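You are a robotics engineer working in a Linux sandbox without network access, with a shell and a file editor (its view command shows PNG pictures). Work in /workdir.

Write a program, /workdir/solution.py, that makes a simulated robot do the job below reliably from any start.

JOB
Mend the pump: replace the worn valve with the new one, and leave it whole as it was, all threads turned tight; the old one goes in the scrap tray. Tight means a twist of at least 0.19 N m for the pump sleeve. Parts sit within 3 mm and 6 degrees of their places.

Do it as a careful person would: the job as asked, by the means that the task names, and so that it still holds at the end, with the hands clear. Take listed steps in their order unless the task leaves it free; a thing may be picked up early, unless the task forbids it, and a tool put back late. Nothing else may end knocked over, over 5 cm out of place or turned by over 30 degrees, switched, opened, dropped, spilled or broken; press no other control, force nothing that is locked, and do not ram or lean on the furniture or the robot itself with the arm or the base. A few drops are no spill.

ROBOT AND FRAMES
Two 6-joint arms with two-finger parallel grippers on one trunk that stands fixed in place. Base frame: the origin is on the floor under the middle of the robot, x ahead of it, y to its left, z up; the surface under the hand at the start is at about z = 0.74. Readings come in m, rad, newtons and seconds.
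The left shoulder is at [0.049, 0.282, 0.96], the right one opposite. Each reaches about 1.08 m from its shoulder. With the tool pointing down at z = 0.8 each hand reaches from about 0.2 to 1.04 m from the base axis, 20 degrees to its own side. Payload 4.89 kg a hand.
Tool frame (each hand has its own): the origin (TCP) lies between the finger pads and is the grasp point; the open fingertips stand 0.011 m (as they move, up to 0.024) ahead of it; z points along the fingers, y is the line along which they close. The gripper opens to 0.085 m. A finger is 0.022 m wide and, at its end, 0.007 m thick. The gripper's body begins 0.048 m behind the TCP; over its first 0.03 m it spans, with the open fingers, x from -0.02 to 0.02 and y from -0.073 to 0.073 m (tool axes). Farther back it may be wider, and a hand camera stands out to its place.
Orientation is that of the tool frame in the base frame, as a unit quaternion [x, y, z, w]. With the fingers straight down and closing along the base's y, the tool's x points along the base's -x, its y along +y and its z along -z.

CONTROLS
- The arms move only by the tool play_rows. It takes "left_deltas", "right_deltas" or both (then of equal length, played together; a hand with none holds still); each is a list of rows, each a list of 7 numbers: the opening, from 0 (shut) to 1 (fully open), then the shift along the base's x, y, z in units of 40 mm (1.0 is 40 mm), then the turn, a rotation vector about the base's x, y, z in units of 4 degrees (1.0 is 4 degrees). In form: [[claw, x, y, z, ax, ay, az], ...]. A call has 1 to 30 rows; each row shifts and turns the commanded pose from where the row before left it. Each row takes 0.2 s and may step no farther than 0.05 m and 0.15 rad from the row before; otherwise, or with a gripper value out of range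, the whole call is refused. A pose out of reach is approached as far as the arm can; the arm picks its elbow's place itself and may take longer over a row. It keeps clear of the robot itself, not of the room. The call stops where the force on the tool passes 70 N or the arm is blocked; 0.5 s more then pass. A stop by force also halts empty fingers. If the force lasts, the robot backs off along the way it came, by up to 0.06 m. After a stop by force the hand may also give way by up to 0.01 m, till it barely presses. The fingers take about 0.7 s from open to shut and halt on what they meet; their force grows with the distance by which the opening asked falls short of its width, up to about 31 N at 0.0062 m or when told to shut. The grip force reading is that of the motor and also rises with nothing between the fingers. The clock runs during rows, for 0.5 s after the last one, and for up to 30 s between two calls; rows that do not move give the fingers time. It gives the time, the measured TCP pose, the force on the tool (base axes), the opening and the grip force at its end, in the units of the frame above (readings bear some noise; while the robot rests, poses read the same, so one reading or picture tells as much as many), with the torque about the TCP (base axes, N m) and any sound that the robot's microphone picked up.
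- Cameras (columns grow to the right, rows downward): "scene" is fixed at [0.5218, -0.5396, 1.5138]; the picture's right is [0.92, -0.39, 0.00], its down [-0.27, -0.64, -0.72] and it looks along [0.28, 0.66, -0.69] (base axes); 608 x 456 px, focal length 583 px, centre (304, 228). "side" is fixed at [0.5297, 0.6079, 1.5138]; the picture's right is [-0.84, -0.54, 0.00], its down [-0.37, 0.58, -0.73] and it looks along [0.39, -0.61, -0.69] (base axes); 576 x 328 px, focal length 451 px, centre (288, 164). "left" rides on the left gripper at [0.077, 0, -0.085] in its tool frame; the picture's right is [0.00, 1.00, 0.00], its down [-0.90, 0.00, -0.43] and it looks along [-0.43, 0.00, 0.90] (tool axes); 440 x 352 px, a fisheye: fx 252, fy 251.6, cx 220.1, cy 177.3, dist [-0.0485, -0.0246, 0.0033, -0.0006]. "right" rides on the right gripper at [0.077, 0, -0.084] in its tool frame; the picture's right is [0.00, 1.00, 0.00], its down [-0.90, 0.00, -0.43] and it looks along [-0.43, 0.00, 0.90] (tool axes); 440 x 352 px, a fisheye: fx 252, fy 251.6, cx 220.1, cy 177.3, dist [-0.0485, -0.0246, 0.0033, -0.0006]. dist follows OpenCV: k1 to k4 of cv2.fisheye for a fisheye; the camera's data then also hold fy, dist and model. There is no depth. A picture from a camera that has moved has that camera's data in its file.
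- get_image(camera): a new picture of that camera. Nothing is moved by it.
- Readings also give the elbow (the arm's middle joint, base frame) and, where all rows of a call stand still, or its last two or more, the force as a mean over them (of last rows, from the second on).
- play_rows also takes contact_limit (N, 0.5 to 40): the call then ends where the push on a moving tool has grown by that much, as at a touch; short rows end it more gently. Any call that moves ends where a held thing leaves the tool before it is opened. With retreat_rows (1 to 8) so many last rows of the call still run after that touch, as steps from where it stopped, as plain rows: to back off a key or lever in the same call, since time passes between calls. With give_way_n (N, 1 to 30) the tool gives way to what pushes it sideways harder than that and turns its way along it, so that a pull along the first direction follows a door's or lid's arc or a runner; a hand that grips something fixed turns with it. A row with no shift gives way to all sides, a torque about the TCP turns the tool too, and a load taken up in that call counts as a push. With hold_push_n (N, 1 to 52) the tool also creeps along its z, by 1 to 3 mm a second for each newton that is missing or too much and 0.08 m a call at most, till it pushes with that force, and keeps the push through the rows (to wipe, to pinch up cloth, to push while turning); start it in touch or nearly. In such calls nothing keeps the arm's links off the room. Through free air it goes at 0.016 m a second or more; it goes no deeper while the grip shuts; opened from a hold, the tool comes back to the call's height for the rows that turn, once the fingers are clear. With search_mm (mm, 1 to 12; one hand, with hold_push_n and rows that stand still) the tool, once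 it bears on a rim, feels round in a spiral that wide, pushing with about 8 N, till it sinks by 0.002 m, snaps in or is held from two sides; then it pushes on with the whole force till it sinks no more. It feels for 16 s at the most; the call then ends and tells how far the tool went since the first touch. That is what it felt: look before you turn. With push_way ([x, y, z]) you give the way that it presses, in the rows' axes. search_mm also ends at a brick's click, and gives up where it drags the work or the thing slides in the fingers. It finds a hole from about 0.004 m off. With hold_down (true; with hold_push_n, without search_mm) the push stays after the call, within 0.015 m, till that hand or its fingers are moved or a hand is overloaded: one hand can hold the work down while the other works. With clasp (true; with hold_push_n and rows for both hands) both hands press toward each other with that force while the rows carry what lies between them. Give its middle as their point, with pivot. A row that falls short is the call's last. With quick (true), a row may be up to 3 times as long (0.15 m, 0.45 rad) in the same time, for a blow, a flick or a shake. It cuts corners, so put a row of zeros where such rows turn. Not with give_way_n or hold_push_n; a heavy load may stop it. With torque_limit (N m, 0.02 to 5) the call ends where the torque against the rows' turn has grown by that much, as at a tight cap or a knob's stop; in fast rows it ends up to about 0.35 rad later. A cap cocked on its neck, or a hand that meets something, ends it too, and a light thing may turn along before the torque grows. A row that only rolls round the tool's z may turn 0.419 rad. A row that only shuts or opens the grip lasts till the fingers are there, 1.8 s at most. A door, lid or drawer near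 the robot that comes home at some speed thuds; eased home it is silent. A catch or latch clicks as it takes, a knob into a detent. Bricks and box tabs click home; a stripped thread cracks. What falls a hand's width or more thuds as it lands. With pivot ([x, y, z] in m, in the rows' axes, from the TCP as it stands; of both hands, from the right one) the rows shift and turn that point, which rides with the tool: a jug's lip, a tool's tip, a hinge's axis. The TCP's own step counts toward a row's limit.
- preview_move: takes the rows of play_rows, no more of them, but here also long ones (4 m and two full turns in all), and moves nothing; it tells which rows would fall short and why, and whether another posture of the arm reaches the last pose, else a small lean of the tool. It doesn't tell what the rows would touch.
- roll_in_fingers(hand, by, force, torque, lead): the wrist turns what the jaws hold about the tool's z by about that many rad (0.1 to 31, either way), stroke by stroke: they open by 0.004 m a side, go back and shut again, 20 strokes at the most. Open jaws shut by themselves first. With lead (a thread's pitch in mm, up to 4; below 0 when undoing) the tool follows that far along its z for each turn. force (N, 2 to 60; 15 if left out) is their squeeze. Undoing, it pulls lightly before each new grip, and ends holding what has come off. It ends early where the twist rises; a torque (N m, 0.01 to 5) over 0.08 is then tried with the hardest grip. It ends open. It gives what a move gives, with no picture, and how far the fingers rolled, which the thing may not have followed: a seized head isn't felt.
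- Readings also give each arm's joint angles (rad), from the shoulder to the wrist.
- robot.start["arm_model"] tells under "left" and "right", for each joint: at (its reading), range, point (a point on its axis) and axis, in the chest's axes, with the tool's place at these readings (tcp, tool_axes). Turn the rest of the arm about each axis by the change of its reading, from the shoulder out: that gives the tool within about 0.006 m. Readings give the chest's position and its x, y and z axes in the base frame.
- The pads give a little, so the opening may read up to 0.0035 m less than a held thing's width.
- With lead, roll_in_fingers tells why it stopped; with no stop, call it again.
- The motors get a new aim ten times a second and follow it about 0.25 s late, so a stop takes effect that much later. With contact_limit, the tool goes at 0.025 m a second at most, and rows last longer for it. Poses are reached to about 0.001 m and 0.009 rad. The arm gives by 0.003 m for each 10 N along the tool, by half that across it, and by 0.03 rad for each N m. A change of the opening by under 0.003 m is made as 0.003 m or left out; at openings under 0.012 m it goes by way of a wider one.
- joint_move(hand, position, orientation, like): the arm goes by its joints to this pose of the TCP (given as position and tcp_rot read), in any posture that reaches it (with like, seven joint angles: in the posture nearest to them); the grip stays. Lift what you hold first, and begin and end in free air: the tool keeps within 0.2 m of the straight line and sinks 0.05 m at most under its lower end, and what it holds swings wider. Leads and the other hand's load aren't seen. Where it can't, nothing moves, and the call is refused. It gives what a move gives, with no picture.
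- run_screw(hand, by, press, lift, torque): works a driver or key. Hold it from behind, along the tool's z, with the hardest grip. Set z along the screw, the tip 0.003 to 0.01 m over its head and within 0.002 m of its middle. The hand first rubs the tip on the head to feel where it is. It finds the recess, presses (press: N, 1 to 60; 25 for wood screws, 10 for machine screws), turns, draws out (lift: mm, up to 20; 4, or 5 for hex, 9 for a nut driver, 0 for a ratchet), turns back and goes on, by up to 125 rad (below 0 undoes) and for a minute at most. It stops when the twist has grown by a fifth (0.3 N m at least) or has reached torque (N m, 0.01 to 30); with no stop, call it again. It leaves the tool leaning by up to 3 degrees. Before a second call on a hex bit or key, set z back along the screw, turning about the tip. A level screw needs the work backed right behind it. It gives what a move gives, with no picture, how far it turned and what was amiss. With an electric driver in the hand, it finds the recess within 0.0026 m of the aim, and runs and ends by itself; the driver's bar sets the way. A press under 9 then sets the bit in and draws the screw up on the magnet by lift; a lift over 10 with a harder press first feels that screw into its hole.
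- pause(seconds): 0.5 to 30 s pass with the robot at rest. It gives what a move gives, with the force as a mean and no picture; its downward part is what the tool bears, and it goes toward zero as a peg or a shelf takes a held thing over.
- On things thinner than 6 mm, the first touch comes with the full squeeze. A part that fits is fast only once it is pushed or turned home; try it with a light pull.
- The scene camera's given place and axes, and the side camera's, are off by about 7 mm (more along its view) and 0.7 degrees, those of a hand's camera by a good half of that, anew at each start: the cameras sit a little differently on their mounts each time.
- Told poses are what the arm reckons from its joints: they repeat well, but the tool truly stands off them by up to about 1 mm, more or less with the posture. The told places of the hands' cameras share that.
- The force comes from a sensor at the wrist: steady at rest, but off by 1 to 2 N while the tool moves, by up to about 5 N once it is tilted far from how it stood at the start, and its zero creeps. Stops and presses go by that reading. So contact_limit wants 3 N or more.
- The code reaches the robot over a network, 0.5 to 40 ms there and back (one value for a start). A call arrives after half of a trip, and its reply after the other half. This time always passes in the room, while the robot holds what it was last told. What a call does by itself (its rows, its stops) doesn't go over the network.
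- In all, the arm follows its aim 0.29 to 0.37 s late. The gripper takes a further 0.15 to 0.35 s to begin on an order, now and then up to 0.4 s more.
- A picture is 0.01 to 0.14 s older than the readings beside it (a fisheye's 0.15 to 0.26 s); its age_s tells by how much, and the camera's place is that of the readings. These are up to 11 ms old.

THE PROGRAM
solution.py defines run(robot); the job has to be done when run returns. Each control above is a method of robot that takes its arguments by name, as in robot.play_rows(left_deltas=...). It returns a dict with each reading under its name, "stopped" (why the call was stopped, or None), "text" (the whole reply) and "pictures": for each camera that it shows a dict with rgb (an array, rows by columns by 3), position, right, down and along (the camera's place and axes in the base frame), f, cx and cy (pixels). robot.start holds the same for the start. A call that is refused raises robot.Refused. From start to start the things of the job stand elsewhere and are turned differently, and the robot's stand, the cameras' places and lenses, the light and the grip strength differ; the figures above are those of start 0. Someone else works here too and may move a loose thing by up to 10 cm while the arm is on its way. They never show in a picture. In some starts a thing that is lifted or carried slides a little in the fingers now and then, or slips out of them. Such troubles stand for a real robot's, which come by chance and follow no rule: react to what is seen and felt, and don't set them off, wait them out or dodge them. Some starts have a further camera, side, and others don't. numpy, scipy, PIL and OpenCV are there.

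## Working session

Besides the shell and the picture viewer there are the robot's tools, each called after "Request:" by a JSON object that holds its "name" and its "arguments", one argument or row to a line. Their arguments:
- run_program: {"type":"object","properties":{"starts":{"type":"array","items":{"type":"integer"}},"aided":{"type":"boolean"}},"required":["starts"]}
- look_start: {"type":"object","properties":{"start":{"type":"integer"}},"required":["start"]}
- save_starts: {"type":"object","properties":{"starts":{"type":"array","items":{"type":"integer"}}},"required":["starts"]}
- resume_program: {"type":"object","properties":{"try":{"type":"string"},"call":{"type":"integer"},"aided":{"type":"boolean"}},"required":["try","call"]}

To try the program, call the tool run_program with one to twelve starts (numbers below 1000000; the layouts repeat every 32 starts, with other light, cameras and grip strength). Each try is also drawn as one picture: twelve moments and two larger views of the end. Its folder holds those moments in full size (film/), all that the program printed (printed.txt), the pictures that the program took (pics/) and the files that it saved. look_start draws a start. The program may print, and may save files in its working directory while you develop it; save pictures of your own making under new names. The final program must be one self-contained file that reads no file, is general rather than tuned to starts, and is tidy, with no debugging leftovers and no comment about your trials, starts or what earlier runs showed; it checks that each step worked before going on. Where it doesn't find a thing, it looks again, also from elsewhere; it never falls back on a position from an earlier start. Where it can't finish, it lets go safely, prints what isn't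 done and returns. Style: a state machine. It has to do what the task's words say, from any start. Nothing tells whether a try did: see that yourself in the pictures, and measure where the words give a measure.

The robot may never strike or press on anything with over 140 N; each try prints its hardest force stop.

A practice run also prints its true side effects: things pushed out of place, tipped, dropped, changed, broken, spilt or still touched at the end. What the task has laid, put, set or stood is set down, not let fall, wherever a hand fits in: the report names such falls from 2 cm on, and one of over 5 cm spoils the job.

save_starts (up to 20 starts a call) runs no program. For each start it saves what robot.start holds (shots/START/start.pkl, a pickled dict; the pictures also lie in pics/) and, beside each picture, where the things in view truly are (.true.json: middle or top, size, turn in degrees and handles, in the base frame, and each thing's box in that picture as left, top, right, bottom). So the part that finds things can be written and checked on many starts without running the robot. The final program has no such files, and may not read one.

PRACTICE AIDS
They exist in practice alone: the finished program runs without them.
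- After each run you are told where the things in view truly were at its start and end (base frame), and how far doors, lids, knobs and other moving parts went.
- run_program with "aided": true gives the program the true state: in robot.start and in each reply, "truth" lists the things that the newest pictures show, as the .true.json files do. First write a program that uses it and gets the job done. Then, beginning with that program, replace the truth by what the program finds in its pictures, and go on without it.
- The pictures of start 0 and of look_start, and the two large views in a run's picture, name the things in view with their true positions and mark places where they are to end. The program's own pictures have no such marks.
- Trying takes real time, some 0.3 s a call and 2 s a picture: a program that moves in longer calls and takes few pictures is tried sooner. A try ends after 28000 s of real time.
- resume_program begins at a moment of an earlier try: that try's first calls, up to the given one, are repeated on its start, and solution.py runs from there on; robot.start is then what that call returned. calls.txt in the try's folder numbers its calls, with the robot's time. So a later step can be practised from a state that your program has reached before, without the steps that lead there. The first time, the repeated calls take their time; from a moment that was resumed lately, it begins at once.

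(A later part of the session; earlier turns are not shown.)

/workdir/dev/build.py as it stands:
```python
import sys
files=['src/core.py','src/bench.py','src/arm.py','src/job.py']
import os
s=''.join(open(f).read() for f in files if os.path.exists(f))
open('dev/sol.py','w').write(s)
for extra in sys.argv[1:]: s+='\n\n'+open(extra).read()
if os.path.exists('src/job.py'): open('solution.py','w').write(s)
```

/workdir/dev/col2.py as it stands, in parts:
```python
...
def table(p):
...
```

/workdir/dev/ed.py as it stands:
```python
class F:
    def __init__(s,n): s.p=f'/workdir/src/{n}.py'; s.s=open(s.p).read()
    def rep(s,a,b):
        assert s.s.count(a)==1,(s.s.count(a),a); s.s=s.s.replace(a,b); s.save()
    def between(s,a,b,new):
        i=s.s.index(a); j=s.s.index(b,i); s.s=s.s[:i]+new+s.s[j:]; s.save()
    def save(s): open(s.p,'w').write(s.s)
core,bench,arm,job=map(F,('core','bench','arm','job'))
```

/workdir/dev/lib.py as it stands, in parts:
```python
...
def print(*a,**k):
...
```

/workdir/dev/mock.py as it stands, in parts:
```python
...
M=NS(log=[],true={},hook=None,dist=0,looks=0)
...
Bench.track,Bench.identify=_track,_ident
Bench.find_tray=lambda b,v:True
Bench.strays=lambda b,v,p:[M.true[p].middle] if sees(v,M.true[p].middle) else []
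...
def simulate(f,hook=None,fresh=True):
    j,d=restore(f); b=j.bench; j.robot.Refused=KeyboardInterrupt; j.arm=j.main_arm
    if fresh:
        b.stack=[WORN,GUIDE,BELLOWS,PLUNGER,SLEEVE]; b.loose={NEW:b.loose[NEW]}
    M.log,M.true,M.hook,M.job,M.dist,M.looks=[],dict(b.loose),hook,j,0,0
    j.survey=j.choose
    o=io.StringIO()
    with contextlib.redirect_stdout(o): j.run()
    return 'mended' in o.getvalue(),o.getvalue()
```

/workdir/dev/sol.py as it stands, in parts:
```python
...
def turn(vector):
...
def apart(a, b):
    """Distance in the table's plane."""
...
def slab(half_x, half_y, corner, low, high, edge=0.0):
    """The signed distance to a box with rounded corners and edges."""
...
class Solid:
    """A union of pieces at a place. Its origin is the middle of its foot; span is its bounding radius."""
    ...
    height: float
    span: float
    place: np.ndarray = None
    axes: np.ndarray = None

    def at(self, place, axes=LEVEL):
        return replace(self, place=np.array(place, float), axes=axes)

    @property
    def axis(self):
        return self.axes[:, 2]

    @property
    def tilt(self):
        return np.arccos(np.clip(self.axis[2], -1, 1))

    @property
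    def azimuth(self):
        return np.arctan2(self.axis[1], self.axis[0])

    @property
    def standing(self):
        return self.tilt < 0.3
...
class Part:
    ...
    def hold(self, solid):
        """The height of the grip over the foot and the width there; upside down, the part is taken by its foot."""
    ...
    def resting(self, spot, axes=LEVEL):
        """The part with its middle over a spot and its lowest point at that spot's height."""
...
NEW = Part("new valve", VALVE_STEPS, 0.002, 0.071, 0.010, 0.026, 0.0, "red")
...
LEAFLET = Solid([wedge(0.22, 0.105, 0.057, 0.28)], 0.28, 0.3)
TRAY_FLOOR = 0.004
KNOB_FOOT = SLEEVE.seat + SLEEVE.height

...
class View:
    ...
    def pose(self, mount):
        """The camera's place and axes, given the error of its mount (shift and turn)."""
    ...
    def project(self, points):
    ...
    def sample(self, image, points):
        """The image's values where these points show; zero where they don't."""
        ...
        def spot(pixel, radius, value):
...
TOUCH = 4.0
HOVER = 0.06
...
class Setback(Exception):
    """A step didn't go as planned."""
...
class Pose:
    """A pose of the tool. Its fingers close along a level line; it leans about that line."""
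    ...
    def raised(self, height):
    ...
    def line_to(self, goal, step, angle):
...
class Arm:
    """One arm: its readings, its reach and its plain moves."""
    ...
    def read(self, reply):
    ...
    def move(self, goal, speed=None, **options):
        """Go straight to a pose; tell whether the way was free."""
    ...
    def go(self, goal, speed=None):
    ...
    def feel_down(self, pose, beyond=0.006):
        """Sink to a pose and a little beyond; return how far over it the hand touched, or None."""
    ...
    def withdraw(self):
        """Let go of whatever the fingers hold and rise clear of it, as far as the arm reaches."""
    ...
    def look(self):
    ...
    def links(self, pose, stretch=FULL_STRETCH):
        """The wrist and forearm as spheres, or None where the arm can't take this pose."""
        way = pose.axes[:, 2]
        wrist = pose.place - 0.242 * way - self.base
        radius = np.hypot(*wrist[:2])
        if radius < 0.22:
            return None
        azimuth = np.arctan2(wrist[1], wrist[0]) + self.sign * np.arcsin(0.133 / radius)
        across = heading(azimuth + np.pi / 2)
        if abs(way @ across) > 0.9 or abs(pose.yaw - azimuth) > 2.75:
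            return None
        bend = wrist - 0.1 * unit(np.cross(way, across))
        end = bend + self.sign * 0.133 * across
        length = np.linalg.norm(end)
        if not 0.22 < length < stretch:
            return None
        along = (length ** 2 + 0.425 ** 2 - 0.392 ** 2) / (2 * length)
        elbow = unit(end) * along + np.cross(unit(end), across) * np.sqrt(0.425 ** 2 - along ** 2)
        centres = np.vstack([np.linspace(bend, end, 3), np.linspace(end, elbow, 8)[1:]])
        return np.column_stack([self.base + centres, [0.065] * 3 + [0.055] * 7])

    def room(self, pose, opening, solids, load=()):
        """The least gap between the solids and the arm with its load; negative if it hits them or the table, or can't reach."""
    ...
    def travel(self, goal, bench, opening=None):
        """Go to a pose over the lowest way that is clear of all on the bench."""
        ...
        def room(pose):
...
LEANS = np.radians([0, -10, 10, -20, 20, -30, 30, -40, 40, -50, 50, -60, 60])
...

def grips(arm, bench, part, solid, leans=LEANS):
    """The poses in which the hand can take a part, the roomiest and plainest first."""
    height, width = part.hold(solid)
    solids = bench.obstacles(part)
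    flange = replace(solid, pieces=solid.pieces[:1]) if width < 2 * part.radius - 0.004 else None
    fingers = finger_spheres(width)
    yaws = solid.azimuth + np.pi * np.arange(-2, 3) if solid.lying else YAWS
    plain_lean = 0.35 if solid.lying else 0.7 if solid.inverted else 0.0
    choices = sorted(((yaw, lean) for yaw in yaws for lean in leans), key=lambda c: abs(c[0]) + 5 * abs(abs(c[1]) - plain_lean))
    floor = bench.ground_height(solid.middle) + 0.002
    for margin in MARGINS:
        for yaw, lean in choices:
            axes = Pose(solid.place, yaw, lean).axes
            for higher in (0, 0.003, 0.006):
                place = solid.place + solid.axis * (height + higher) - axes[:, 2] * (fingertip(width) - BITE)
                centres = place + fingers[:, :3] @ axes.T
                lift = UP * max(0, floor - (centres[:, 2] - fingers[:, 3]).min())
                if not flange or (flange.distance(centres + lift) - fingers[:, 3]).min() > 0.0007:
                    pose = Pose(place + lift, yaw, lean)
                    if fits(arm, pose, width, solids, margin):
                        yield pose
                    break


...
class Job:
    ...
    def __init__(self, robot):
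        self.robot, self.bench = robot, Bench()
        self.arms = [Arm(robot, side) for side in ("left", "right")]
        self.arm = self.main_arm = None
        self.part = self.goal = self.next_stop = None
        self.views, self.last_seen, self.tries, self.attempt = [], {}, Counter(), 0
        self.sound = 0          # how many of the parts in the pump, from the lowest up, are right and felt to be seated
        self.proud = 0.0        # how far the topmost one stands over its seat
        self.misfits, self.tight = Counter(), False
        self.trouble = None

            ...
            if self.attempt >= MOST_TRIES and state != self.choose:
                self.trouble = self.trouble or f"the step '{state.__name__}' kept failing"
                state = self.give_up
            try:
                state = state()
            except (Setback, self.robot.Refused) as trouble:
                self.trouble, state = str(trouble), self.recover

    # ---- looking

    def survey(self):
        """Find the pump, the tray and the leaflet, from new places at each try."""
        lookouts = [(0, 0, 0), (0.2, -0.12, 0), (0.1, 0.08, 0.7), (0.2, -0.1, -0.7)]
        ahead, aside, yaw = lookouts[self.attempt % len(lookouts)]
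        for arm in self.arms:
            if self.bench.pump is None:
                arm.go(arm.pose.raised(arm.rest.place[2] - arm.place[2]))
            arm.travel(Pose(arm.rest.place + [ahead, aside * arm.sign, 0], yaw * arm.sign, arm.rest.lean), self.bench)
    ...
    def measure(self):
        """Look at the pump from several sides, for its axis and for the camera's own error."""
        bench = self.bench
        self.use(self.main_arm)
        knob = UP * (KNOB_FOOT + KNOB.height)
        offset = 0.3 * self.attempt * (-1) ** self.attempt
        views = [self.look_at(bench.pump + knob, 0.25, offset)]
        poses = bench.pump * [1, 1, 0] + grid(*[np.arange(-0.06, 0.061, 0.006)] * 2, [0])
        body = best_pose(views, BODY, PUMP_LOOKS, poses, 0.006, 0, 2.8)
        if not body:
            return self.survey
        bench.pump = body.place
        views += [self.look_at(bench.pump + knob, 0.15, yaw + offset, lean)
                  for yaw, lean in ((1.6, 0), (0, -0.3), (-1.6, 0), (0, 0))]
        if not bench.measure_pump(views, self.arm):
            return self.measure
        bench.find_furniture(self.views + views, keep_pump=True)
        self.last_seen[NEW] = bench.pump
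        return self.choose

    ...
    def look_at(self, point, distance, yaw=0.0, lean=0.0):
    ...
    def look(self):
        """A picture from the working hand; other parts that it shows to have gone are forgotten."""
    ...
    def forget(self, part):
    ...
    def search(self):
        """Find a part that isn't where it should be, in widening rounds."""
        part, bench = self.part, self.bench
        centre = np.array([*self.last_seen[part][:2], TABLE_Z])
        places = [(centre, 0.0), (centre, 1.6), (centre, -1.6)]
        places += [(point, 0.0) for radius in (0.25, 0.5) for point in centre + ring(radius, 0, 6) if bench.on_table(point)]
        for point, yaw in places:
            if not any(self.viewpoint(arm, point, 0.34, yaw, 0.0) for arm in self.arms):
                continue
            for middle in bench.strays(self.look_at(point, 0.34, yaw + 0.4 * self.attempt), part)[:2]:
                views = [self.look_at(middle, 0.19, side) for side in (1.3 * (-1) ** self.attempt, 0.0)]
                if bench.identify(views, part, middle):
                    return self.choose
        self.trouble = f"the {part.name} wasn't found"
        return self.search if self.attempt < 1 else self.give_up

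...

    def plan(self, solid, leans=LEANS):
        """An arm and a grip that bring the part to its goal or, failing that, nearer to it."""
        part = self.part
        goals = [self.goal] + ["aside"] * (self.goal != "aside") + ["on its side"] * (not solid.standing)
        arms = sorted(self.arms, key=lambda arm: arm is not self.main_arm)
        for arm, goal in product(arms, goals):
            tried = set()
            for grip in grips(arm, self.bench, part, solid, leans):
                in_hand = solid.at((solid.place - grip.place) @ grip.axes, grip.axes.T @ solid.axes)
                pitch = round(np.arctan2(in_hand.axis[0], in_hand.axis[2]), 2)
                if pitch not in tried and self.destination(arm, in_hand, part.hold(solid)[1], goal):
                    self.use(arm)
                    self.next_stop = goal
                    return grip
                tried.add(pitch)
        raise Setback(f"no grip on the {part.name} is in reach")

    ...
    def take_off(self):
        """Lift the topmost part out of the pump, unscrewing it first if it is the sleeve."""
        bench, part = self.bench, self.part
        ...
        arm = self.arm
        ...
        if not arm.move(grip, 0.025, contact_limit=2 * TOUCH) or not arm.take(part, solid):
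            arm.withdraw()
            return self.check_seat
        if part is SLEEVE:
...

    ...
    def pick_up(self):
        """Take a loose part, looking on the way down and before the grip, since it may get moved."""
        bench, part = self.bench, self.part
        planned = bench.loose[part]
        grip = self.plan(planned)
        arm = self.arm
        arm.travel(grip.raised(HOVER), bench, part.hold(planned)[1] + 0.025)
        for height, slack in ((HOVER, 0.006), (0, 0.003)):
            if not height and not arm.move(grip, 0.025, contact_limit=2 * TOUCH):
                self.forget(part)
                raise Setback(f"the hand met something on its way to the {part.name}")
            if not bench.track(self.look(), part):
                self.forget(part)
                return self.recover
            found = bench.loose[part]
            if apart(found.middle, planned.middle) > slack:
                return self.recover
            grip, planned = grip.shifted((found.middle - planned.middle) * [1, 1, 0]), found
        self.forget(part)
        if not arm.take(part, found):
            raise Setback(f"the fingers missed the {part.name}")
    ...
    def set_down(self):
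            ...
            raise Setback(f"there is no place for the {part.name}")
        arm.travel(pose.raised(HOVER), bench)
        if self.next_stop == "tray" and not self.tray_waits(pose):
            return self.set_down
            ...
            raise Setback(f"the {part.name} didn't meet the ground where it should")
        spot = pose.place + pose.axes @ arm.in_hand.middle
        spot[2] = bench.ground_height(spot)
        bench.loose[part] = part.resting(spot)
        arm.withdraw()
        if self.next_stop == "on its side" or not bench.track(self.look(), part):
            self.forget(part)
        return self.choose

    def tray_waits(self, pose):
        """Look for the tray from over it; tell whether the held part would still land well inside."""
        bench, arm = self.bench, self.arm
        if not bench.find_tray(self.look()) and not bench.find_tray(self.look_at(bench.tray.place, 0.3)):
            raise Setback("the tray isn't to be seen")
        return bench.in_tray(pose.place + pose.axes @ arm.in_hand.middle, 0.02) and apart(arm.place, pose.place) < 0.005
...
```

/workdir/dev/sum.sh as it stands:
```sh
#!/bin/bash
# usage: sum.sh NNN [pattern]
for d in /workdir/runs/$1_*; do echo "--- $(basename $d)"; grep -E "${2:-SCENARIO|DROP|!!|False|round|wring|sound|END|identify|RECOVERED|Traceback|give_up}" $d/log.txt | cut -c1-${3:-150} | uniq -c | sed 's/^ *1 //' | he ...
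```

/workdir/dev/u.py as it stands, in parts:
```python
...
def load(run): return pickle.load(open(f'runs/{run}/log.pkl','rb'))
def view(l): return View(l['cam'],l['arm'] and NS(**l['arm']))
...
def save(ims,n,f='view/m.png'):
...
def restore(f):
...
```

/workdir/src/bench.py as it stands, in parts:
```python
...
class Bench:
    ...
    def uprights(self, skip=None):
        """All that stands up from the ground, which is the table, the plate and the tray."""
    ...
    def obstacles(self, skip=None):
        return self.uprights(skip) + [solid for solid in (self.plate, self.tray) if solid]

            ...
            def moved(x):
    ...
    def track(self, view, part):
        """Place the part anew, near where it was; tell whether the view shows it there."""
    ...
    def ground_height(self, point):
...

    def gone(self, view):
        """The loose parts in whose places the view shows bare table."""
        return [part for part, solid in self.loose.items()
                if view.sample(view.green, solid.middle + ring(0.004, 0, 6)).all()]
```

```bash
cd /workdir && dev/sum.sh 023 "!!|False|round|sound|END|Traceback|give_up|stop: play_rows [^t]" 150 12; cut -c1-220 runs/023_start146/log.txt | tail -42
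```

```text
--- 023_start132
END t=514 calls 271 real 254
--- 023_start135
   stop: play_rows stopped in row 4 (left hand): the held thing left the tool; the commanded pose is now the measured one
   sound ['thud']
  !! Setback('a part slipped out of the fingers')
END t=512 calls 274 real 250
--- 023_start136
END t=540 calls 290 real 269
--- 023_start137
END t=513 calls 269 real 251
--- 023_start138
END t=546 calls 288 real 277
--- 023_start139
END t=512 calls 277 real 256
--- 023_start140
   track False at [0.6207, 0.0805, 0.754] tilt 0 az 180 err [-95.3, -10.5, -0.0] truetilt 0
END t=551 calls 305 real 282
--- 023_start141
END t=573 calls 307 real 277
--- 023_start142
   stop: play_rows stopped in row 2 (left hand): the held thing left the tool; the commanded pose is now the measured one
  !! Setback('a part slipped out of the fingers')
   stop: play_rows stopped in row 2 (left hand): the held thing left the tool; the commanded pose is now the measured one
END t=506 calls 274 real 246
--- 023_start144
   track False at [0.7777, -0.0011, 0.757] tilt 0 az -180 err [0.7, -1.1, 0.0] truetilt 0
   track False at [0.7775, -0.0009, 0.757] tilt 0 az -180 err [0.5, -0.9, 0.0] truetilt 0
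   track False at [0.7777, -0.001, 0.757] tilt 0 az -180 err [0.7, -1.0, 0.0] truetilt 0
   track False at [0.7773, -0.001, 0.757] tilt 0 az -180 err [0.3, -1.0, 0.0] truetilt 0
   track False at [0.7775, -0.0009, 0.757] tilt 0 az -180 err [0.5, -0.9, 0.0] truetilt 0
   track False at [0.7775, -0.0007, 0.757] tilt 0 az -180 err [0.5, -0.7, 0.0] truetilt 0
   track False at [0.7775, -0.001, 0.757] tilt 0 az -180 err [0.5, -1.0, 0.0] truetilt 0
   track False at [0.7775, -0.0009, 0.757] tilt 0 az -180 err [0.5, -0.9, 0.0] truetilt 0
== give_up new valve None t=453 call 285
END t=457 calls 286 real 229
--- 023_start146
   stop: play_rows stopped in row 19 (right hand): the arm was blocked (forearm on something outside); the commanded pose is now the measured one
  !! Setback('the arm was stopped on its way')
   stop: play_rows stopped in row 3 (right hand): the arm was blocked (forearm on something outside); the commanded pose is now the measured one
  !! Setback('the arm was stopped on its way')
   stop: play_rows stopped in row 5 (right hand): the arm was blocked; the commanded pose is now the measured one
  !! Setback('the arm was stopped on its way')
   stop: play_rows stopped in row 3 (right hand): the arm was blocked; the commanded pose is now the measured one
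  !! Setback('the arm was stopped on its way')
   stop: play_rows stopped in row 4 (right hand): the arm was blocked (forearm on something outside); the commanded pose is now the measured one
  !! Setback('the arm was stopped on its way')
   stop: play_rows stopped in row 3 (right hand): the arm was blocked; the commanded pose is now the measured one
  !! Setback('the arm was stopped on its way')
--- 023_start148
   track False at [0.7203, 0.3206, 0.763] tilt 0 az -0 err [-4.7, -88.4, 0.0] truetilt 0
END t=522 calls 293 real 254
   stop: roll_in_fingers it has come off its thread and is still held
   roll [ 0.8101 -0.2983  0.8729] yaw 150 0.056
== set_down pump sleeve aside t=126 call 42
   feel 0.3 off [-0.3, 0.1] F [-0.1, -0.1, 1.3] w 0.056 yaw 0 lean -1 [0.829, -0.621, 0.771]
   track True at [0.8296, -0.6206, 0.771] tilt 0 az 180 err [0.6, 0.4, -0.0] truetilt 0
== take_off pump plunger aside t=144 call 54
   plan right aside [ 0.81  -0.3    0.896] yaw 0 lean 0
   take True 0.0364 [0.9, -0.0, 37.8] y -0.4
== set_down pump plunger aside t=158 call 63
   stop: play_rows stopped in row 19 (right hand): the arm was blocked (forearm on something outside); the commanded pose is now the measured one
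  !! Setback('the arm was stopped on its way')
== recover pump plunger aside t=164 call 65
== set_down pump plunger aside t=166 call 67
   stop: play_rows stopped in row 3 (right hand): the arm was blocked (forearm on something outside); the commanded pose is now the measured one
  !! Setback('the arm was stopped on its way')
== recover pump plunger aside t=168 call 68
== set_down pump plunger aside t=171 call 70
   stop: play_rows stopped in row 5 (right hand): the arm was blocked; the commanded pose is now the measured one
  !! Setback('the arm was stopped on its way')
== recover pump plunger aside t=173 call 71
== set_down pump plunger aside t=176 call 73
   stop: play_rows stopped in row 3 (right hand): the arm was blocked; the commanded pose is now the measured one
  !! Setback('the arm was stopped on its way')
== recover pump plunger aside t=177 call 74
== set_down pump plunger aside t=179 call 76
   stop: play_rows stopped in row 4 (right hand): the arm was blocked (forearm on something outside); the commanded pose is now the measured one
  !! Setback('the arm was stopped on its way')
== recover pump plunger aside t=181 call 77
== set_down pump plunger aside t=184 call 79
   stop: play_rows stopped in row 3 (right hand): the arm was blocked; the commanded pose is now the measured one
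  !! Setback('the arm was stopped on its way')
== recover pump plunger aside t=185 call 80
== set_down pump plunger aside t=188 call 82
   stop: play_rows stopped in row 4 (right hand): the arm was blocked (forearm on something outside); the commanded pose is now the measured one
  !! Setback('the arm was stopped on its way')
== recover pump plunger aside t=190 call 83
== set_down pump plunger aside t=192 call 85
   stop: play_rows stopped in row 5 (right hand): the arm was blocked (forearm on something outside); the commanded pose is now the measured one
  !! Setback('the arm was stopped on its way')
== recover pump plunger aside t=195 call 86
== give_up pump plunger aside t=197 call 88
END t=219 calls 96 real 115
```

```bash
cd /workdir && cut -c1-200 runs/023_start144/log.txt | grep -A22 "pick_up new valve" | head -40
```

```text
== pick_up new valve pump t=257 call 139
   plan left pump [ 0.777 -0.001  0.784] yaw 15 lean 0
   track True at [0.7777, -0.0011, 0.757] tilt 0 az -180 err [0.7, -1.1, 0.0] truetilt 0
   track False at [0.7777, -0.0011, 0.757] tilt 0 az -180 err [0.7, -1.1, 0.0] truetilt 0
== recover new valve pump t=265 call 147
== search new valve None t=270 call 151
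   identify True [ 0.782 -0.004  0.751] at [0.7774, -0.0008, 0.757] tilt 0 az -180 err [0.4, -0.8, 0.0] truetilt 0
== pick_up new valve pump t=282 call 160
   plan left pump [ 0.777 -0.001  0.784] yaw 15 lean 0
   track True at [0.7775, -0.0009, 0.757] tilt 0 az -180 err [0.5, -0.9, 0.0] truetilt 0
   track False at [0.7775, -0.0009, 0.757] tilt 0 az -180 err [0.5, -0.9, 0.0] truetilt 0
== recover new valve pump t=290 call 166
== search new valve None t=294 call 170
   identify True [ 0.777 -0.004  0.751] at [0.7772, -0.0009, 0.757] tilt 0 az -180 err [0.2, -0.9, 0.0] truetilt 0
== pick_up new valve pump t=304 call 179
   plan left pump [ 0.777 -0.001  0.784] yaw 15 lean 0
   track True at [0.7777, -0.001, 0.757] tilt 0 az -180 err [0.7, -1.0, 0.0] truetilt 0
   track False at [0.7777, -0.001, 0.757] tilt 0 az -180 err [0.7, -1.0, 0.0] truetilt 0
== recover new valve pump t=312 call 185
== search new valve None t=316 call 189
   identify True [ 0.776 -0.003  0.751] at [0.7772, -0.001, 0.757] tilt 0 az -180 err [0.2, -1.0, 0.0] truetilt 0
== pick_up new valve pump t=331 call 198
   plan left pump [ 0.777 -0.001  0.784] yaw 15 lean 0
   track True at [0.7773, -0.001, 0.757] tilt 0 az -180 err [0.3, -1.0, 0.0] truetilt 0
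   track False at [0.7773, -0.001, 0.757] tilt 0 az -180 err [0.3, -1.0, 0.0] truetilt 0
== recover new valve pump t=339 call 204
== search new valve None t=343 call 208
   identify True [ 0.776 -0.004  0.751] at [0.7773, -0.0008, 0.757] tilt 0 az 180 err [0.3, -0.8, 0.0] truetilt 0
== pick_up new valve pump t=354 call 217
   plan left pump [ 0.777 -0.001  0.784] yaw 15 lean 0
   track True at [0.7775, -0.0009, 0.757] tilt 0 az -180 err [0.5, -0.9, 0.0] truetilt 0
   track False at [0.7775, -0.0009, 0.757] tilt 0 az -180 err [0.5, -0.9, 0.0] truetilt 0
== recover new valve pump t=362 call 223
== search new valve None t=367 call 227
   identify True [ 0.777 -0.003  0.751] at [0.7772, -0.0008, 0.757] tilt 0 az -180 err [0.2, -0.8, 0.0] truetilt 0
== pick_up new valve pump t=382 call 236
   plan left pump [ 0.777 -0.001  0.784] yaw 15 lean 0
   track True at [0.7775, -0.0007, 0.757] tilt 0 az -180 err [0.5, -0.7, 0.0] truetilt 0
   track False at [0.7775, -0.0007, 0.757] tilt 0 az -180 err [0.5, -0.7, 0.0] truetilt 0
== recover new valve pump t=390 call 242
```

View /workdir/runs/023_start146/film.png

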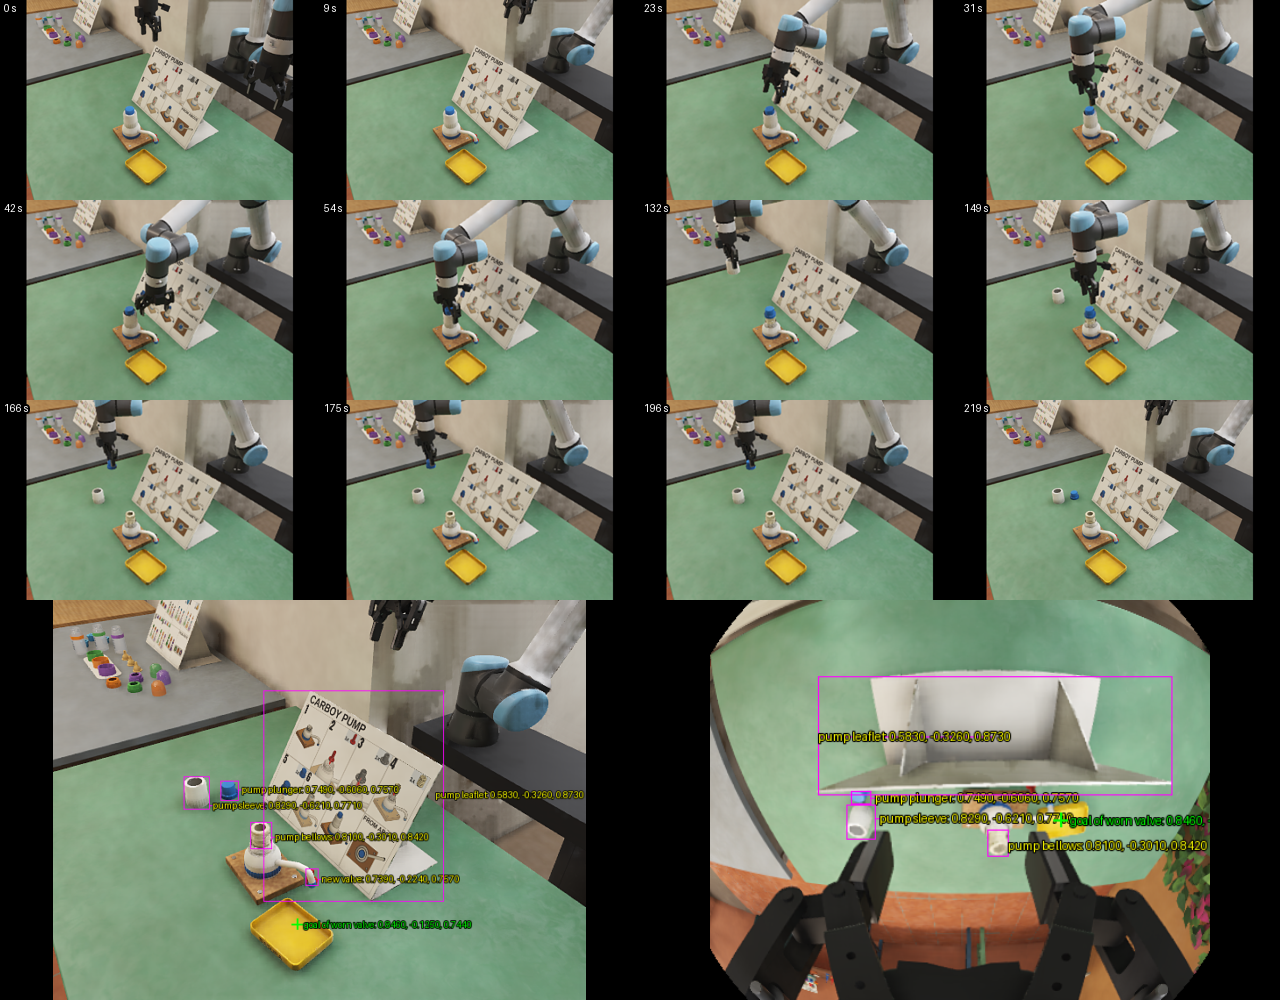

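```bash
cd /workdir && head -12 runs/023_start146/log.txt | cut -c1-200; for s in 135 142; do grep -B6 -A8 "left the tool" runs/023_start$s/log.txt | cut -c1-170; echo; done
cat > /tmp/a.py <<'E'
exec(open('dev/u.py').read())
L=load('023_start144'); ls=[l for l in L if l['state']=='pick_up'][:2]
ims=[]
for l in ls:
    v=view(l); s=NEW.solid.at([0.7777,-0.0011,.74]); ims.append(v.rgb.astype(np.uint8))
    c=np.zeros_like(ims[0]); c[v.green]=(0,120,0); c[v.wood]=(120,70,0); c[v.yellow]=(220,220,0); c[v.red]=(255,0,0); c[v.hidden]//=2; ims.append(c)
save(ims,2)
E
python3 /tmp/a.py
```

```text
== survey None None t=0 call 0
   furniture [ 0.803  -0.3155  0.74  ] [ 0.838 -0.128  0.74 ] (array([ 0.575, -0.327,  0.74 ]), 95) [0.583, -0.326, 0.873]
== measure None None t=9 call 10
   pump True [ 0.8096 -0.2996  0.74  ] mount [1.4, 4.6, -1.4, 1.4, 4.7, -0.5] err [-0.4, 0.4]
   furniture [ 0.80958304 -0.29958208  0.74      ] [ 0.847 -0.119  0.74 ] (array([ 0.571, -0.327,  0.74 ]), 92) [0.583, -0.326, 0.873]
== search new valve None t=32 call 25
   identify True [ 0.739 -0.226  0.751] at [0.7381, -0.2248, 0.757] tilt 0 az -0 err [-0.9, -0.8, 0.0] truetilt 0
== take_off pump sleeve aside t=47 call 34
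   plan right aside [ 0.81  -0.3    0.861] yaw 0 lean 0
   take True 0.056 [0.2, -0.0, 49.2] y -0.6
   stop: roll_in_fingers it has come off its thread and is still held
   roll [ 0.8101 -0.2983  0.8729] yaw 150 0.056
   feel 0.1 off [0.1, -0.2] F [0.3, -0.2, -1.1] w 0.0379 yaw 0 lean -0 [0.669, 0.03, 0.763]
   track True at [0.6707, 0.03, 0.763] tilt 0 az -0 err [1.7, 0.0, 0.0] truetilt 0
== take_off valve guide aside t=202 call 98
   plan left aside [0.791 0.15  0.854] yaw 0 lean 0
   take True 0.0209 [-0.2, 0.0, 38.9] y 0.1
== set_down valve guide aside t=212 call 105
   stop: play_rows stopped in row 4 (left hand): the held thing left the tool; the commanded pose is now the measured one
   sound ['thud']
  !! Setback('a part slipped out of the fingers')
== recover valve guide aside t=217 call 108
== search valve guide None t=221 call 112
   identify True [0.663 0.262 0.749] at [0.666, 0.262, 0.754] tilt 0 az -0 err [1.0, -0.0, 0.0] truetilt 0
== take_off worn valve tray t=232 call 121
   plan left tray [0.788 0.15  0.855] yaw 0 lean -10
   take True 0.0099 [4.4, 0.0, 43.3] y 0.4

   feel 0.1 off [0.6, 0.2] F [0.7, -0.3, 0.6] w 0.0363 yaw 0 lean -0 [0.78, 0.36, 0.758]
   track True at [0.7807, 0.3615, 0.757] tilt 0 az -0 err [0.7, 1.5, 0.0] truetilt 0
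== take_off pump bellows aside t=168 call 75
   plan left aside [0.791 0.202 0.861] yaw 0 lean 0
   take True 0.0378 [0.2, 0.0, 43.2] y 0.3
== set_down pump bellows aside t=182 call 84
   stop: play_rows stopped in row 2 (left hand): the held thing left the tool; the commanded pose is now the measured one
  !! Setback('a part slipped out of the fingers')
== recover pump bellows aside t=189 call 88
   stop: play_rows stopped in row 2 (left hand): the held thing left the tool; the commanded pose is now the measured one
== search pump bellows None t=192 call 92
   identify True [0.729 0.042 0.755] at [0.7235, 0.0417, 0.763] tilt 0 az -0 err [1.5, 1.7, 0.0] truetilt 0
== take_off valve guide aside t=204 call 101
   plan left aside [0.791 0.202 0.854] yaw 0 lean 0
   take True 0.0207 [1.0, 0.0, 39.5] y 1.1
== set_down valve guide aside t=215 call 108
   feel 0.0 off [0.4, 0.2] F [0.1, 0.4, 0.5] w 0.0207 yaw 0 lean 0 [0.67, 0.32, 0.754]
   track True at [0.6703, 0.3211, 0.754] tilt 0 az 180 err [0.3, 2.1, -0.0] truetilt 0
```

View /workdir/view/m.png

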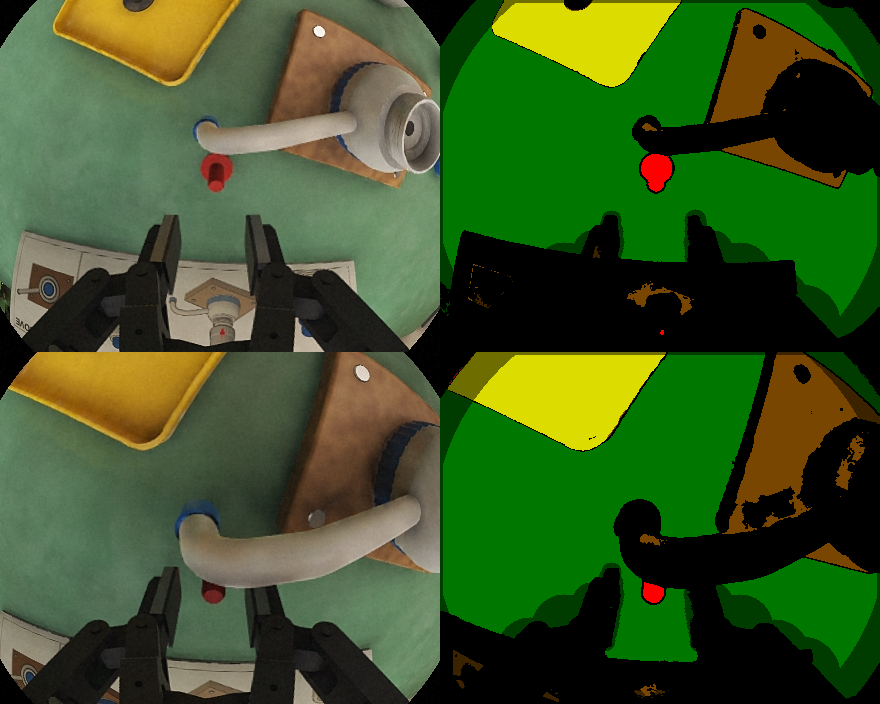

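```bash
cd /workdir && cat > /tmp/a.py <<'E'
exec(open('dev/u.py').read())
L=load('023_start146'); ls=[l for l in L if l['state']=='survey']
ims=[]
for l in ls:
    v=view(l); im=v.rgb.astype(np.uint8).copy(); print(l['n'],v.eye,v.axes[2])
    for x in np.arange(.1,1.3,.1):
        for y in np.arange(-1.2,.7,.1):
            u=np.rint(v.project(np.array([x,y,.74]))).astype(int).tolist()
            cv2.circle(im,u,2,(255,0,255) if abs(x-.5)<.01 or abs(y+.5)<.01 else (255,255,0),-1)
    ims.append(im)
save(ims,2)
E
python3 /tmp/a.py
```

```text
6 [0.35 0.38 1.22] [ 0.68 -0.01 -0.74]
8 [ 0.35 -0.38  1.22] [ 0.68 -0.   -0.74]
9 [1.13 0.39 1.48] [-0.44 -0.67 -0.6 ]
10 [1.41 0.91 1.95] [-0.4  -0.68 -0.61]
```

View /workdir/view/m.png

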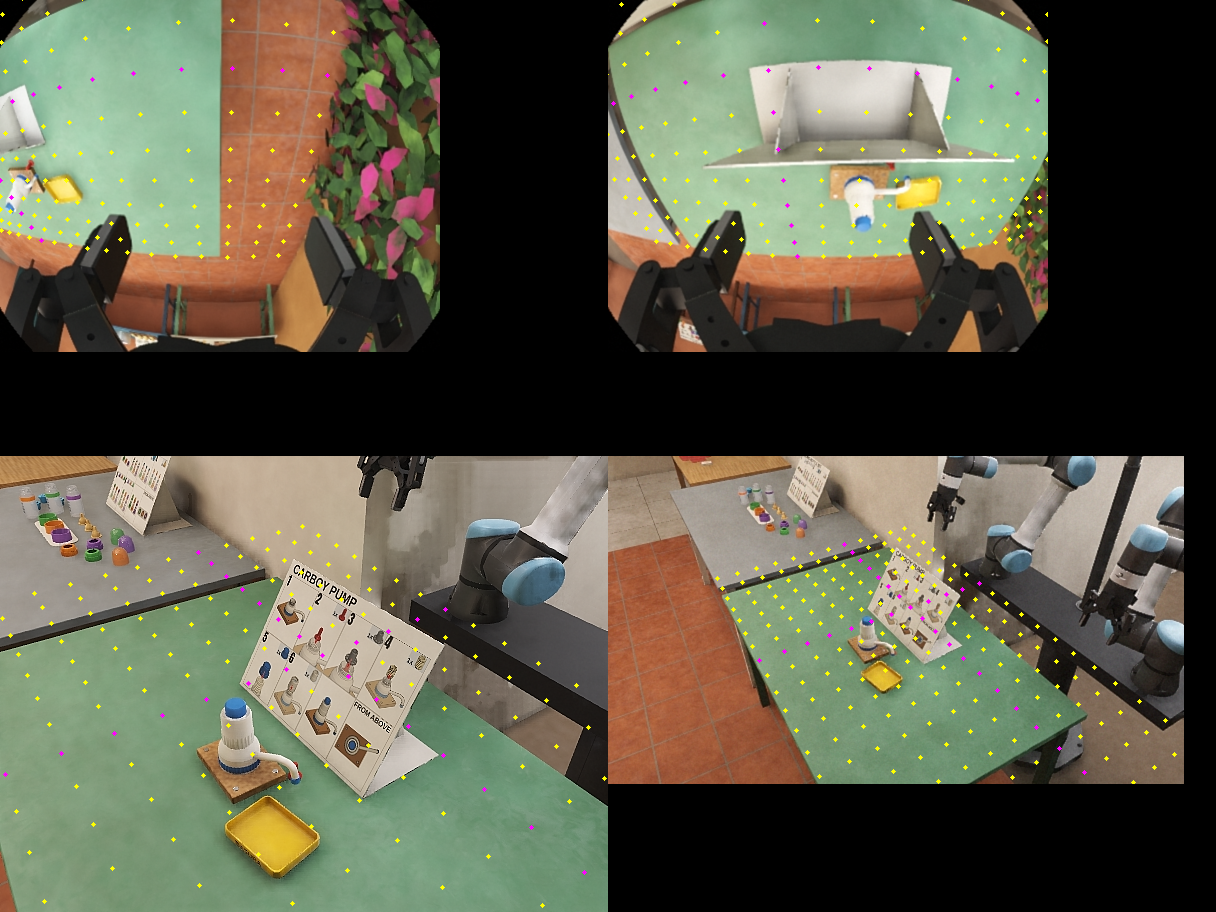

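```bash
cd /workdir && cat > /tmp/e.py <<'E'
exec(open('dev/ed.py').read())
core.rep('''TRAY_FLOOR = 0.004
''','''FLANKS = [Solid([slab(0.3, 0.3, 0, 0, 2)], 2, 1.1).at([0.03, y, 0]) for y in (-0.88, 0.88)]    # unseen room beside the robot
TRAY_FLOOR = 0.004
''')
bench.rep('''        return self.uprights(skip) + [solid for solid in (self.plate, self.tray) if solid]''','''        return self.uprights(skip) + FLANKS + [solid for solid in (self.plate, self.tray) if solid]''')
bench.between('    def gone(self, view):', '.all()]', '''    def gone(self, view):
        """The loose parts in whose places the view shows bare table."""
        return [part for part, solid in self.loose.items()
                if view.sample(view.green, 0.3 * solid.middle + 0.7 * (solid.place + part.hull @ solid.axes.T))''')
arm.rep('''        centres = np.vstack([np.linspace(bend, end, 3), np.linspace(end, elbow, 8)[1:]])
        return np.column_stack([self.base + centres, [0.065] * 3 + [0.055] * 7])''','''        centres = np.vstack([np.linspace(bend, end, 3), np.linspace(end, elbow, 13)[1:]])
        return np.column_stack([self.base + centres, [0.06] * 3 + [0.046] * 11 + [0.06]])''')
arm.rep('''def grips(arm, bench, part, solid, leans=LEANS):''','''def grips(arm, bench, part, solid, leans=LEANS, plain_yaw=0.0):''')
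arm.rep('''    choices = sorted(((yaw, lean) for yaw in yaws for lean in leans), key=lambda c: abs(c[0]) + 5 * abs(abs(c[1]) - plain_lean))''',
'''    choices = sorted(product(yaws, leans), key=lambda c: abs(c[0] - plain_yaw) + 5 * abs(abs(c[1]) - plain_lean))''')
job.rep('''        self.views, self.last_seen, self.tries, self.attempt = [], {}, Counter(), 0
''','''        self.views, self.last_seen, self.parked_yaw = [], {}, {}
        self.tries, self.attempt = Counter(), 0
''')
job.rep('''    # ---- looking
''','''    @property
    def variation(self):
        """A turn of the hand that is new at each try of a step, to either side in turn."""
        return 0.6 * ((self.attempt + 1) // 2) * (-1) ** self.attempt

    # ---- looking
''')
job.rep('''        offset = 0.3 * self.attempt * (-1) ** self.attempt
        views = [self.look_at(bench.pump + knob, 0.25, offset)]''','''        views = [self.look_at(bench.pump + knob, 0.25, self.variation)]''')
job.rep('''0.15, yaw + offset, lean)''','''0.15, yaw + self.variation, lean)''')
job.rep('''yaw + 0.4 * self.attempt), part)''','''yaw + self.variation), part)''')
job.rep('''    def plan(self, solid, leans=LEANS):''','''    def plan(self, solid, leans=LEANS, yaw=0.0):''')
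job.rep('''grips(arm, self.bench, part, solid, leans):''','''grips(arm, self.bench, part, solid, leans, yaw):''')
job.between('''        """Take a loose part, looking''','''            found = bench.loose[part]''','''        """Take a loose part, looking on the way down and before the grip, since it may get moved.

        Where a search has just found it unmoved, a poor view from the grip doesn't stop the hand again.
        """
        bench, part = self.bench, self.part
        planned = bench.loose[part]
        unmoved = apart(planned.middle, self.last_seen[part]) < 0.003
        grip = self.plan(planned, LEANS, self.parked_yaw.get(part, 0.0) + self.variation)
        arm = self.arm
        arm.travel(grip.raised(HOVER), bench, part.hold(planned)[1] + 0.025)
        for height, slack in ((HOVER, 0.006), (0, 0.003)):
            if not height and not arm.move(grip, 0.025, contact_limit=2 * TOUCH):
                self.forget(part)
                raise Setback(f"the hand met something on its way to the {part.name}")
            view = self.look()
            if not bench.track(view, part) and (not unmoved or part in bench.gone(view)):
                self.forget(part)
                return self.recover
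''')
job.between('''        arm.travel(pose.raised(HOVER), bench)
        if self.next_stop == "tray"''','''        arm.withdraw()
        if self.next_stop == "on its side"''','''        spot = pose.place + pose.axes @ arm.in_hand.middle
        bench.avoid.append(spot)        # unless the part does come to rest there
        arm.travel(pose.raised(HOVER), bench)
        if self.next_stop == "tray" and not self.tray_waits(pose):
            return self.set_down
        arm.go(pose.raised(0.025))
        touch = arm.feel_down(pose, 0.01)
        if touch is None or touch > 0.015:
            raise Setback(f"the {part.name} didn't meet the ground where it should")
        bench.avoid.pop()
        bench.loose[part] = part.resting(np.array([*spot[:2], bench.ground_height(spot)]))
        self.parked_yaw[part] = pose.yaw
''')
E
python3 /tmp/e.py; python3 dev/build.py dev/trace.py; sed -i 's/j.survey=j.choose/j.survey=j.choose; j.last_seen[NEW]=b.pump/; s/^Bench.find_tray=/Bench.gone=lambda b,v:list(b.loose)\nBench.find_tray=/' dev/mock.py
cat > /tmp/a.py <<'E'
exec(open('dev/mock.py').read())
for f in ('runs/018_start114/fail_126.pkl','runs/023_start146/bench.pkl'):
    t=time.time(); print(simulate(f),time.time()-t,M.dist); print('\n'.join(l for l in M.log if 'plan' in l or '!!' in l or 'OUT' in l))
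E
python3 /tmp/a.py; for d in runs/023*; do ls $d/pics | grep -c side; done | tr '\n' ' '; sed -n 84,92p runs/023_start142/calls.txt
```

```text
(False, "Stopped, because the step 'take_off' kept failing. Not done: the worn valve isn't in the tray; the new valve isn't in the pump; the pump bellows isn't in the pump; the pump plunger isn't in the pump; the pump sleeve isn't in the pump; the sleeve isn't proven tight.\n") 22.14796805381775 4.364072750164833
   plan right aside [ 0.81 -0.3   0.86] yaw 0 lean 0
   plan right aside [ 0.81 -0.3   0.9 ] yaw 0 lean 0
   plan right aside [ 0.81 -0.3   0.86] yaw 0 lean 0
   plan right aside [ 0.81 -0.3   0.85] yaw 0 lean 0
!! take_off valve guide: there is no clear way for the arm
   plan right aside [ 0.81 -0.3   0.85] yaw 0 lean 0
!! take_off valve guide: there is no clear way for the arm
   plan right aside [ 0.81 -0.3   0.85] yaw 0 lean 0
!! take_off valve guide: there is no clear way for the arm
   plan right aside [ 0.81 -0.3   0.85] yaw 0 lean 0
!! take_off valve guide: there is no clear way for the arm
   plan right aside [ 0.81 -0.3   0.85] yaw 0 lean 0
!! take_off valve guide: there is no clear way for the arm
   plan right aside [ 0.81 -0.3   0.85] yaw 0 lean 0
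!! take_off valve guide: there is no clear way for the arm
   plan right aside [ 0.81 -0.3   0.85] yaw 0 lean 0
!! take_off valve guide: there is no clear way for the arm
   plan right aside [ 0.81 -0.3   0.85] yaw 0 lean 0
!! take_off valve guide: there is no clear way for the arm
(True, 'The pump is mended: the new valve is in, the sleeve is tight and the worn valve lies in the tray.\n') 19.8817298412323 17.309434125018477
   plan right aside [ 0.81 -0.3   0.86] yaw 0 lean 0
   plan right aside [ 0.81 -0.3   0.9 ] yaw 0 lean 0
   plan right aside [ 0.81 -0.3   0.86] yaw 0 lean 0
   plan right aside [ 0.81 -0.3   0.85] yaw 0 lean 0
!! set_down valve guide: there is no clear way for the arm
   plan right tray [ 0.81 -0.3   0.86] yaw 0 lean 0
   plan right pump [ 0.74 -0.22  0.78] yaw 0 lean 0
   plan right pump [0.38 0.1  0.78] yaw 0 lean 0
   plan right pump [0.55 0.21 0.78] yaw 0 lean 0
   plan right pump [0.47 0.13 0.78] yaw 0 lean 0
   plan right pump [0.43 0.01 0.79] yaw 0 lean 0
4 4 4 4 4 4 4 4 4 4 4 4 84 182.3 s play_rows
85 183.2 s play_rows
86 185.6 s play_rows
87 187.0 s play_rows
88 188.6 s play_rows
89 189.2 s play_rows
90 190.4 s play_rows
91 191.2 s play_rows
92 192.3 s play_rows
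```

```bash
cd /workdir && cat > /tmp/a.py <<'E'
exec(open('dev/mock.py').read())
_tr=Arm.travel
def tr2(a,goal,b,opening=None):
    try: return _tr(a,goal,b,opening)
    except Setback:
        f=lambda p:(np.round(p.place,2),round(np.degrees(p.yaw)),round(np.degrees(p.lean)))
        print('from',f(a.pose),'to',f(goal)); ob=b.obstacles(a.held); print('room',a.room(a.pose,.06,ob),a.room(goal,.06,ob))
        for z in np.arange(.9,1.26,.04):
            p,q=a.pose.raised(z-a.place[2]),goal.raised(z-goal.place[2])
            print('%.2f'%z,[int(1000*max(-.099,a.room(r,.06,ob))) for r in [p]+p.line_to(q,.05,1)])
        raise SystemExit
Arm.travel=tr2
for f in ('runs/018_start114/fail_126.pkl','runs/023_start146/bench.pkl'):
    try: simulate(f)
    except SystemExit: pass
    print({p.name:np.round(s.place,2) for p,s in M.job.bench.loose.items()})
j,d=restore('runs/023_start146/bench.pkl'); b=j.bench; arm=j.main_arm; ob=b.obstacles()
xs=np.arange(.36,.98,.02); ys=np.arange(.3,-.9,-.02)
for x in xs[::-1]:
    print('%.2f'%x,''.join((lambda r:'#' if r>.012 else '+' if r>.0015 else '.')(arm.room(Pose(np.array([x,y,.775])),.06,ob)) for y in ys))
E
python3 /tmp/a.py
```

```text
{'new valve': array([ 0.74, -0.22,  0.74]), 'pump sleeve': array([0.46, 0.  , 0.74]), 'pump plunger': array([0.55, 0.15, 0.74]), 'pump bellows': array([ 0.89, -0.65,  0.74])}
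{'new valve': array([ 0.74, -0.22,  0.74]), 'pump sleeve': array([0.43, 0.01, 0.74]), 'pump plunger': array([0.47, 0.13, 0.74]), 'pump bellows': array([0.55, 0.21, 0.74])}
0.96 ............................................................
0.94 ...............................................+#...........
0.92 ..............................................++####........
0.90 .................................+++++........+#######......
0.88 .......................................++++..++#+++++++++...
0.86 .......................+++..........++++......+.............
0.84 ...................+.+.+++............+++++.................
0.82 ....................................+++.....................
0.80 .....................................+++....................
0.78 ................+..+...............+........................
0.76 ...................++..............+........................
0.74 ................+++++..++...................................
0.72 .............+++...++++...+.................................
0.70 ................++..........................................
0.68 ............................................................
0.66 ............................................................
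0.64 .++.........................................................
0.62 ###.+.......................................................
0.60 ####+.......................................................
0.58 ####++......................................................
0.56 #####++.....................................................
0.54 ######++....................................................
0.52 #######+....................................................
0.50 #######++...................................................
0.48 ########++..................................................
0.46 #########+......+...........................................
0.44 #########+...++##+..........................................
0.42 #########+++#######+...............++.......................
0.40 ###################+++++#############+......................
0.38 ###############################.............................
0.36 #############################...............................
```

```bash
cd /workdir && sed -i 's/^def tr2(a,goal,b,opening=None):/def tr2(a,goal,b,opening=None,print=lambda *a:sys.stderr.write(" ".join(map(str,a))+"\\n")):/' /tmp/a.py && sed -i '/^j,d=restore/,$d' /tmp/a.py && python3 /tmp/a.py
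```

```text
{'new valve': array([ 0.74, -0.22,  0.74]), 'pump sleeve': array([0.46, 0.  , 0.74]), 'pump plunger': array([0.55, 0.15, 0.74]), 'pump bellows': array([ 0.89, -0.65,  0.74])}
{'new valve': array([ 0.74, -0.22,  0.74]), 'pump sleeve': array([0.43, 0.01, 0.74]), 'pump plunger': array([0.47, 0.13, 0.74]), 'pump bellows': array([0.55, 0.21, 0.74])}from (array([ 0.89, -0.65,  0.84]), 0, 0) to (array([ 0.81, -0.3 ,  0.91]), 0, 0)
room 0.006287817856386102 0.03343511018807392
0.90 [0, -1, 5, 17, 20, 21, 25, 28, 29]
0.94 [-1, -3, 3, 16, 27, 30, 34, 37, 39]
0.98 [0, -4, 3, 16, 32, 37, 42, 45, 47]
1.02 [-99, -2, 3, 16, 32, 42, 47, 51, 53]
1.06 [-99, -99, 4, 16, 32, 48, 50, 54, 57]
1.10 [-99, -99, -99, 17, 31, 48, 56, 55, 58]
1.14 [-99, -99, -99, -99, 32, 47, 63, 65, 64]
1.18 [-99, -99, -99, -99, -99, -99, -99, 70, 74]
1.22 [-99, -99, -99, -99, -99, -99, -99, -99, -99]
from (array([ 0.81, -0.3 ,  0.9 ]), 0, 0) to (array([ 0.89, -0.68,  0.84]), 0, 0)
room 0.033715503618405696 0.006850684959196829
0.90 [33, 33, 33, 34, 26, 10, -1, -5, 0]
0.94 [39, 39, 39, 40, 26, 9, -3, -8, 0]
0.98 [45, 45, 46, 44, 26, 9, -4, -8, 3]
1.02 [52, 52, 53, 44, 27, 9, -3, -5, -99]
1.06 [60, 60, 61, 44, 26, 9, -1, -99, -99]
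1.10 [69, 69, 62, 44, 26, 10, -99, -99, -99]
1.14 [69, 66, 60, 43, 27, -99, -99, -99, -99]
1.18 [60, 61, 61, -99, -99, -99, -99, -99, -99]
1.22 [-99, -99, -99, -99, -99, -99, -99, -99, -99]
```

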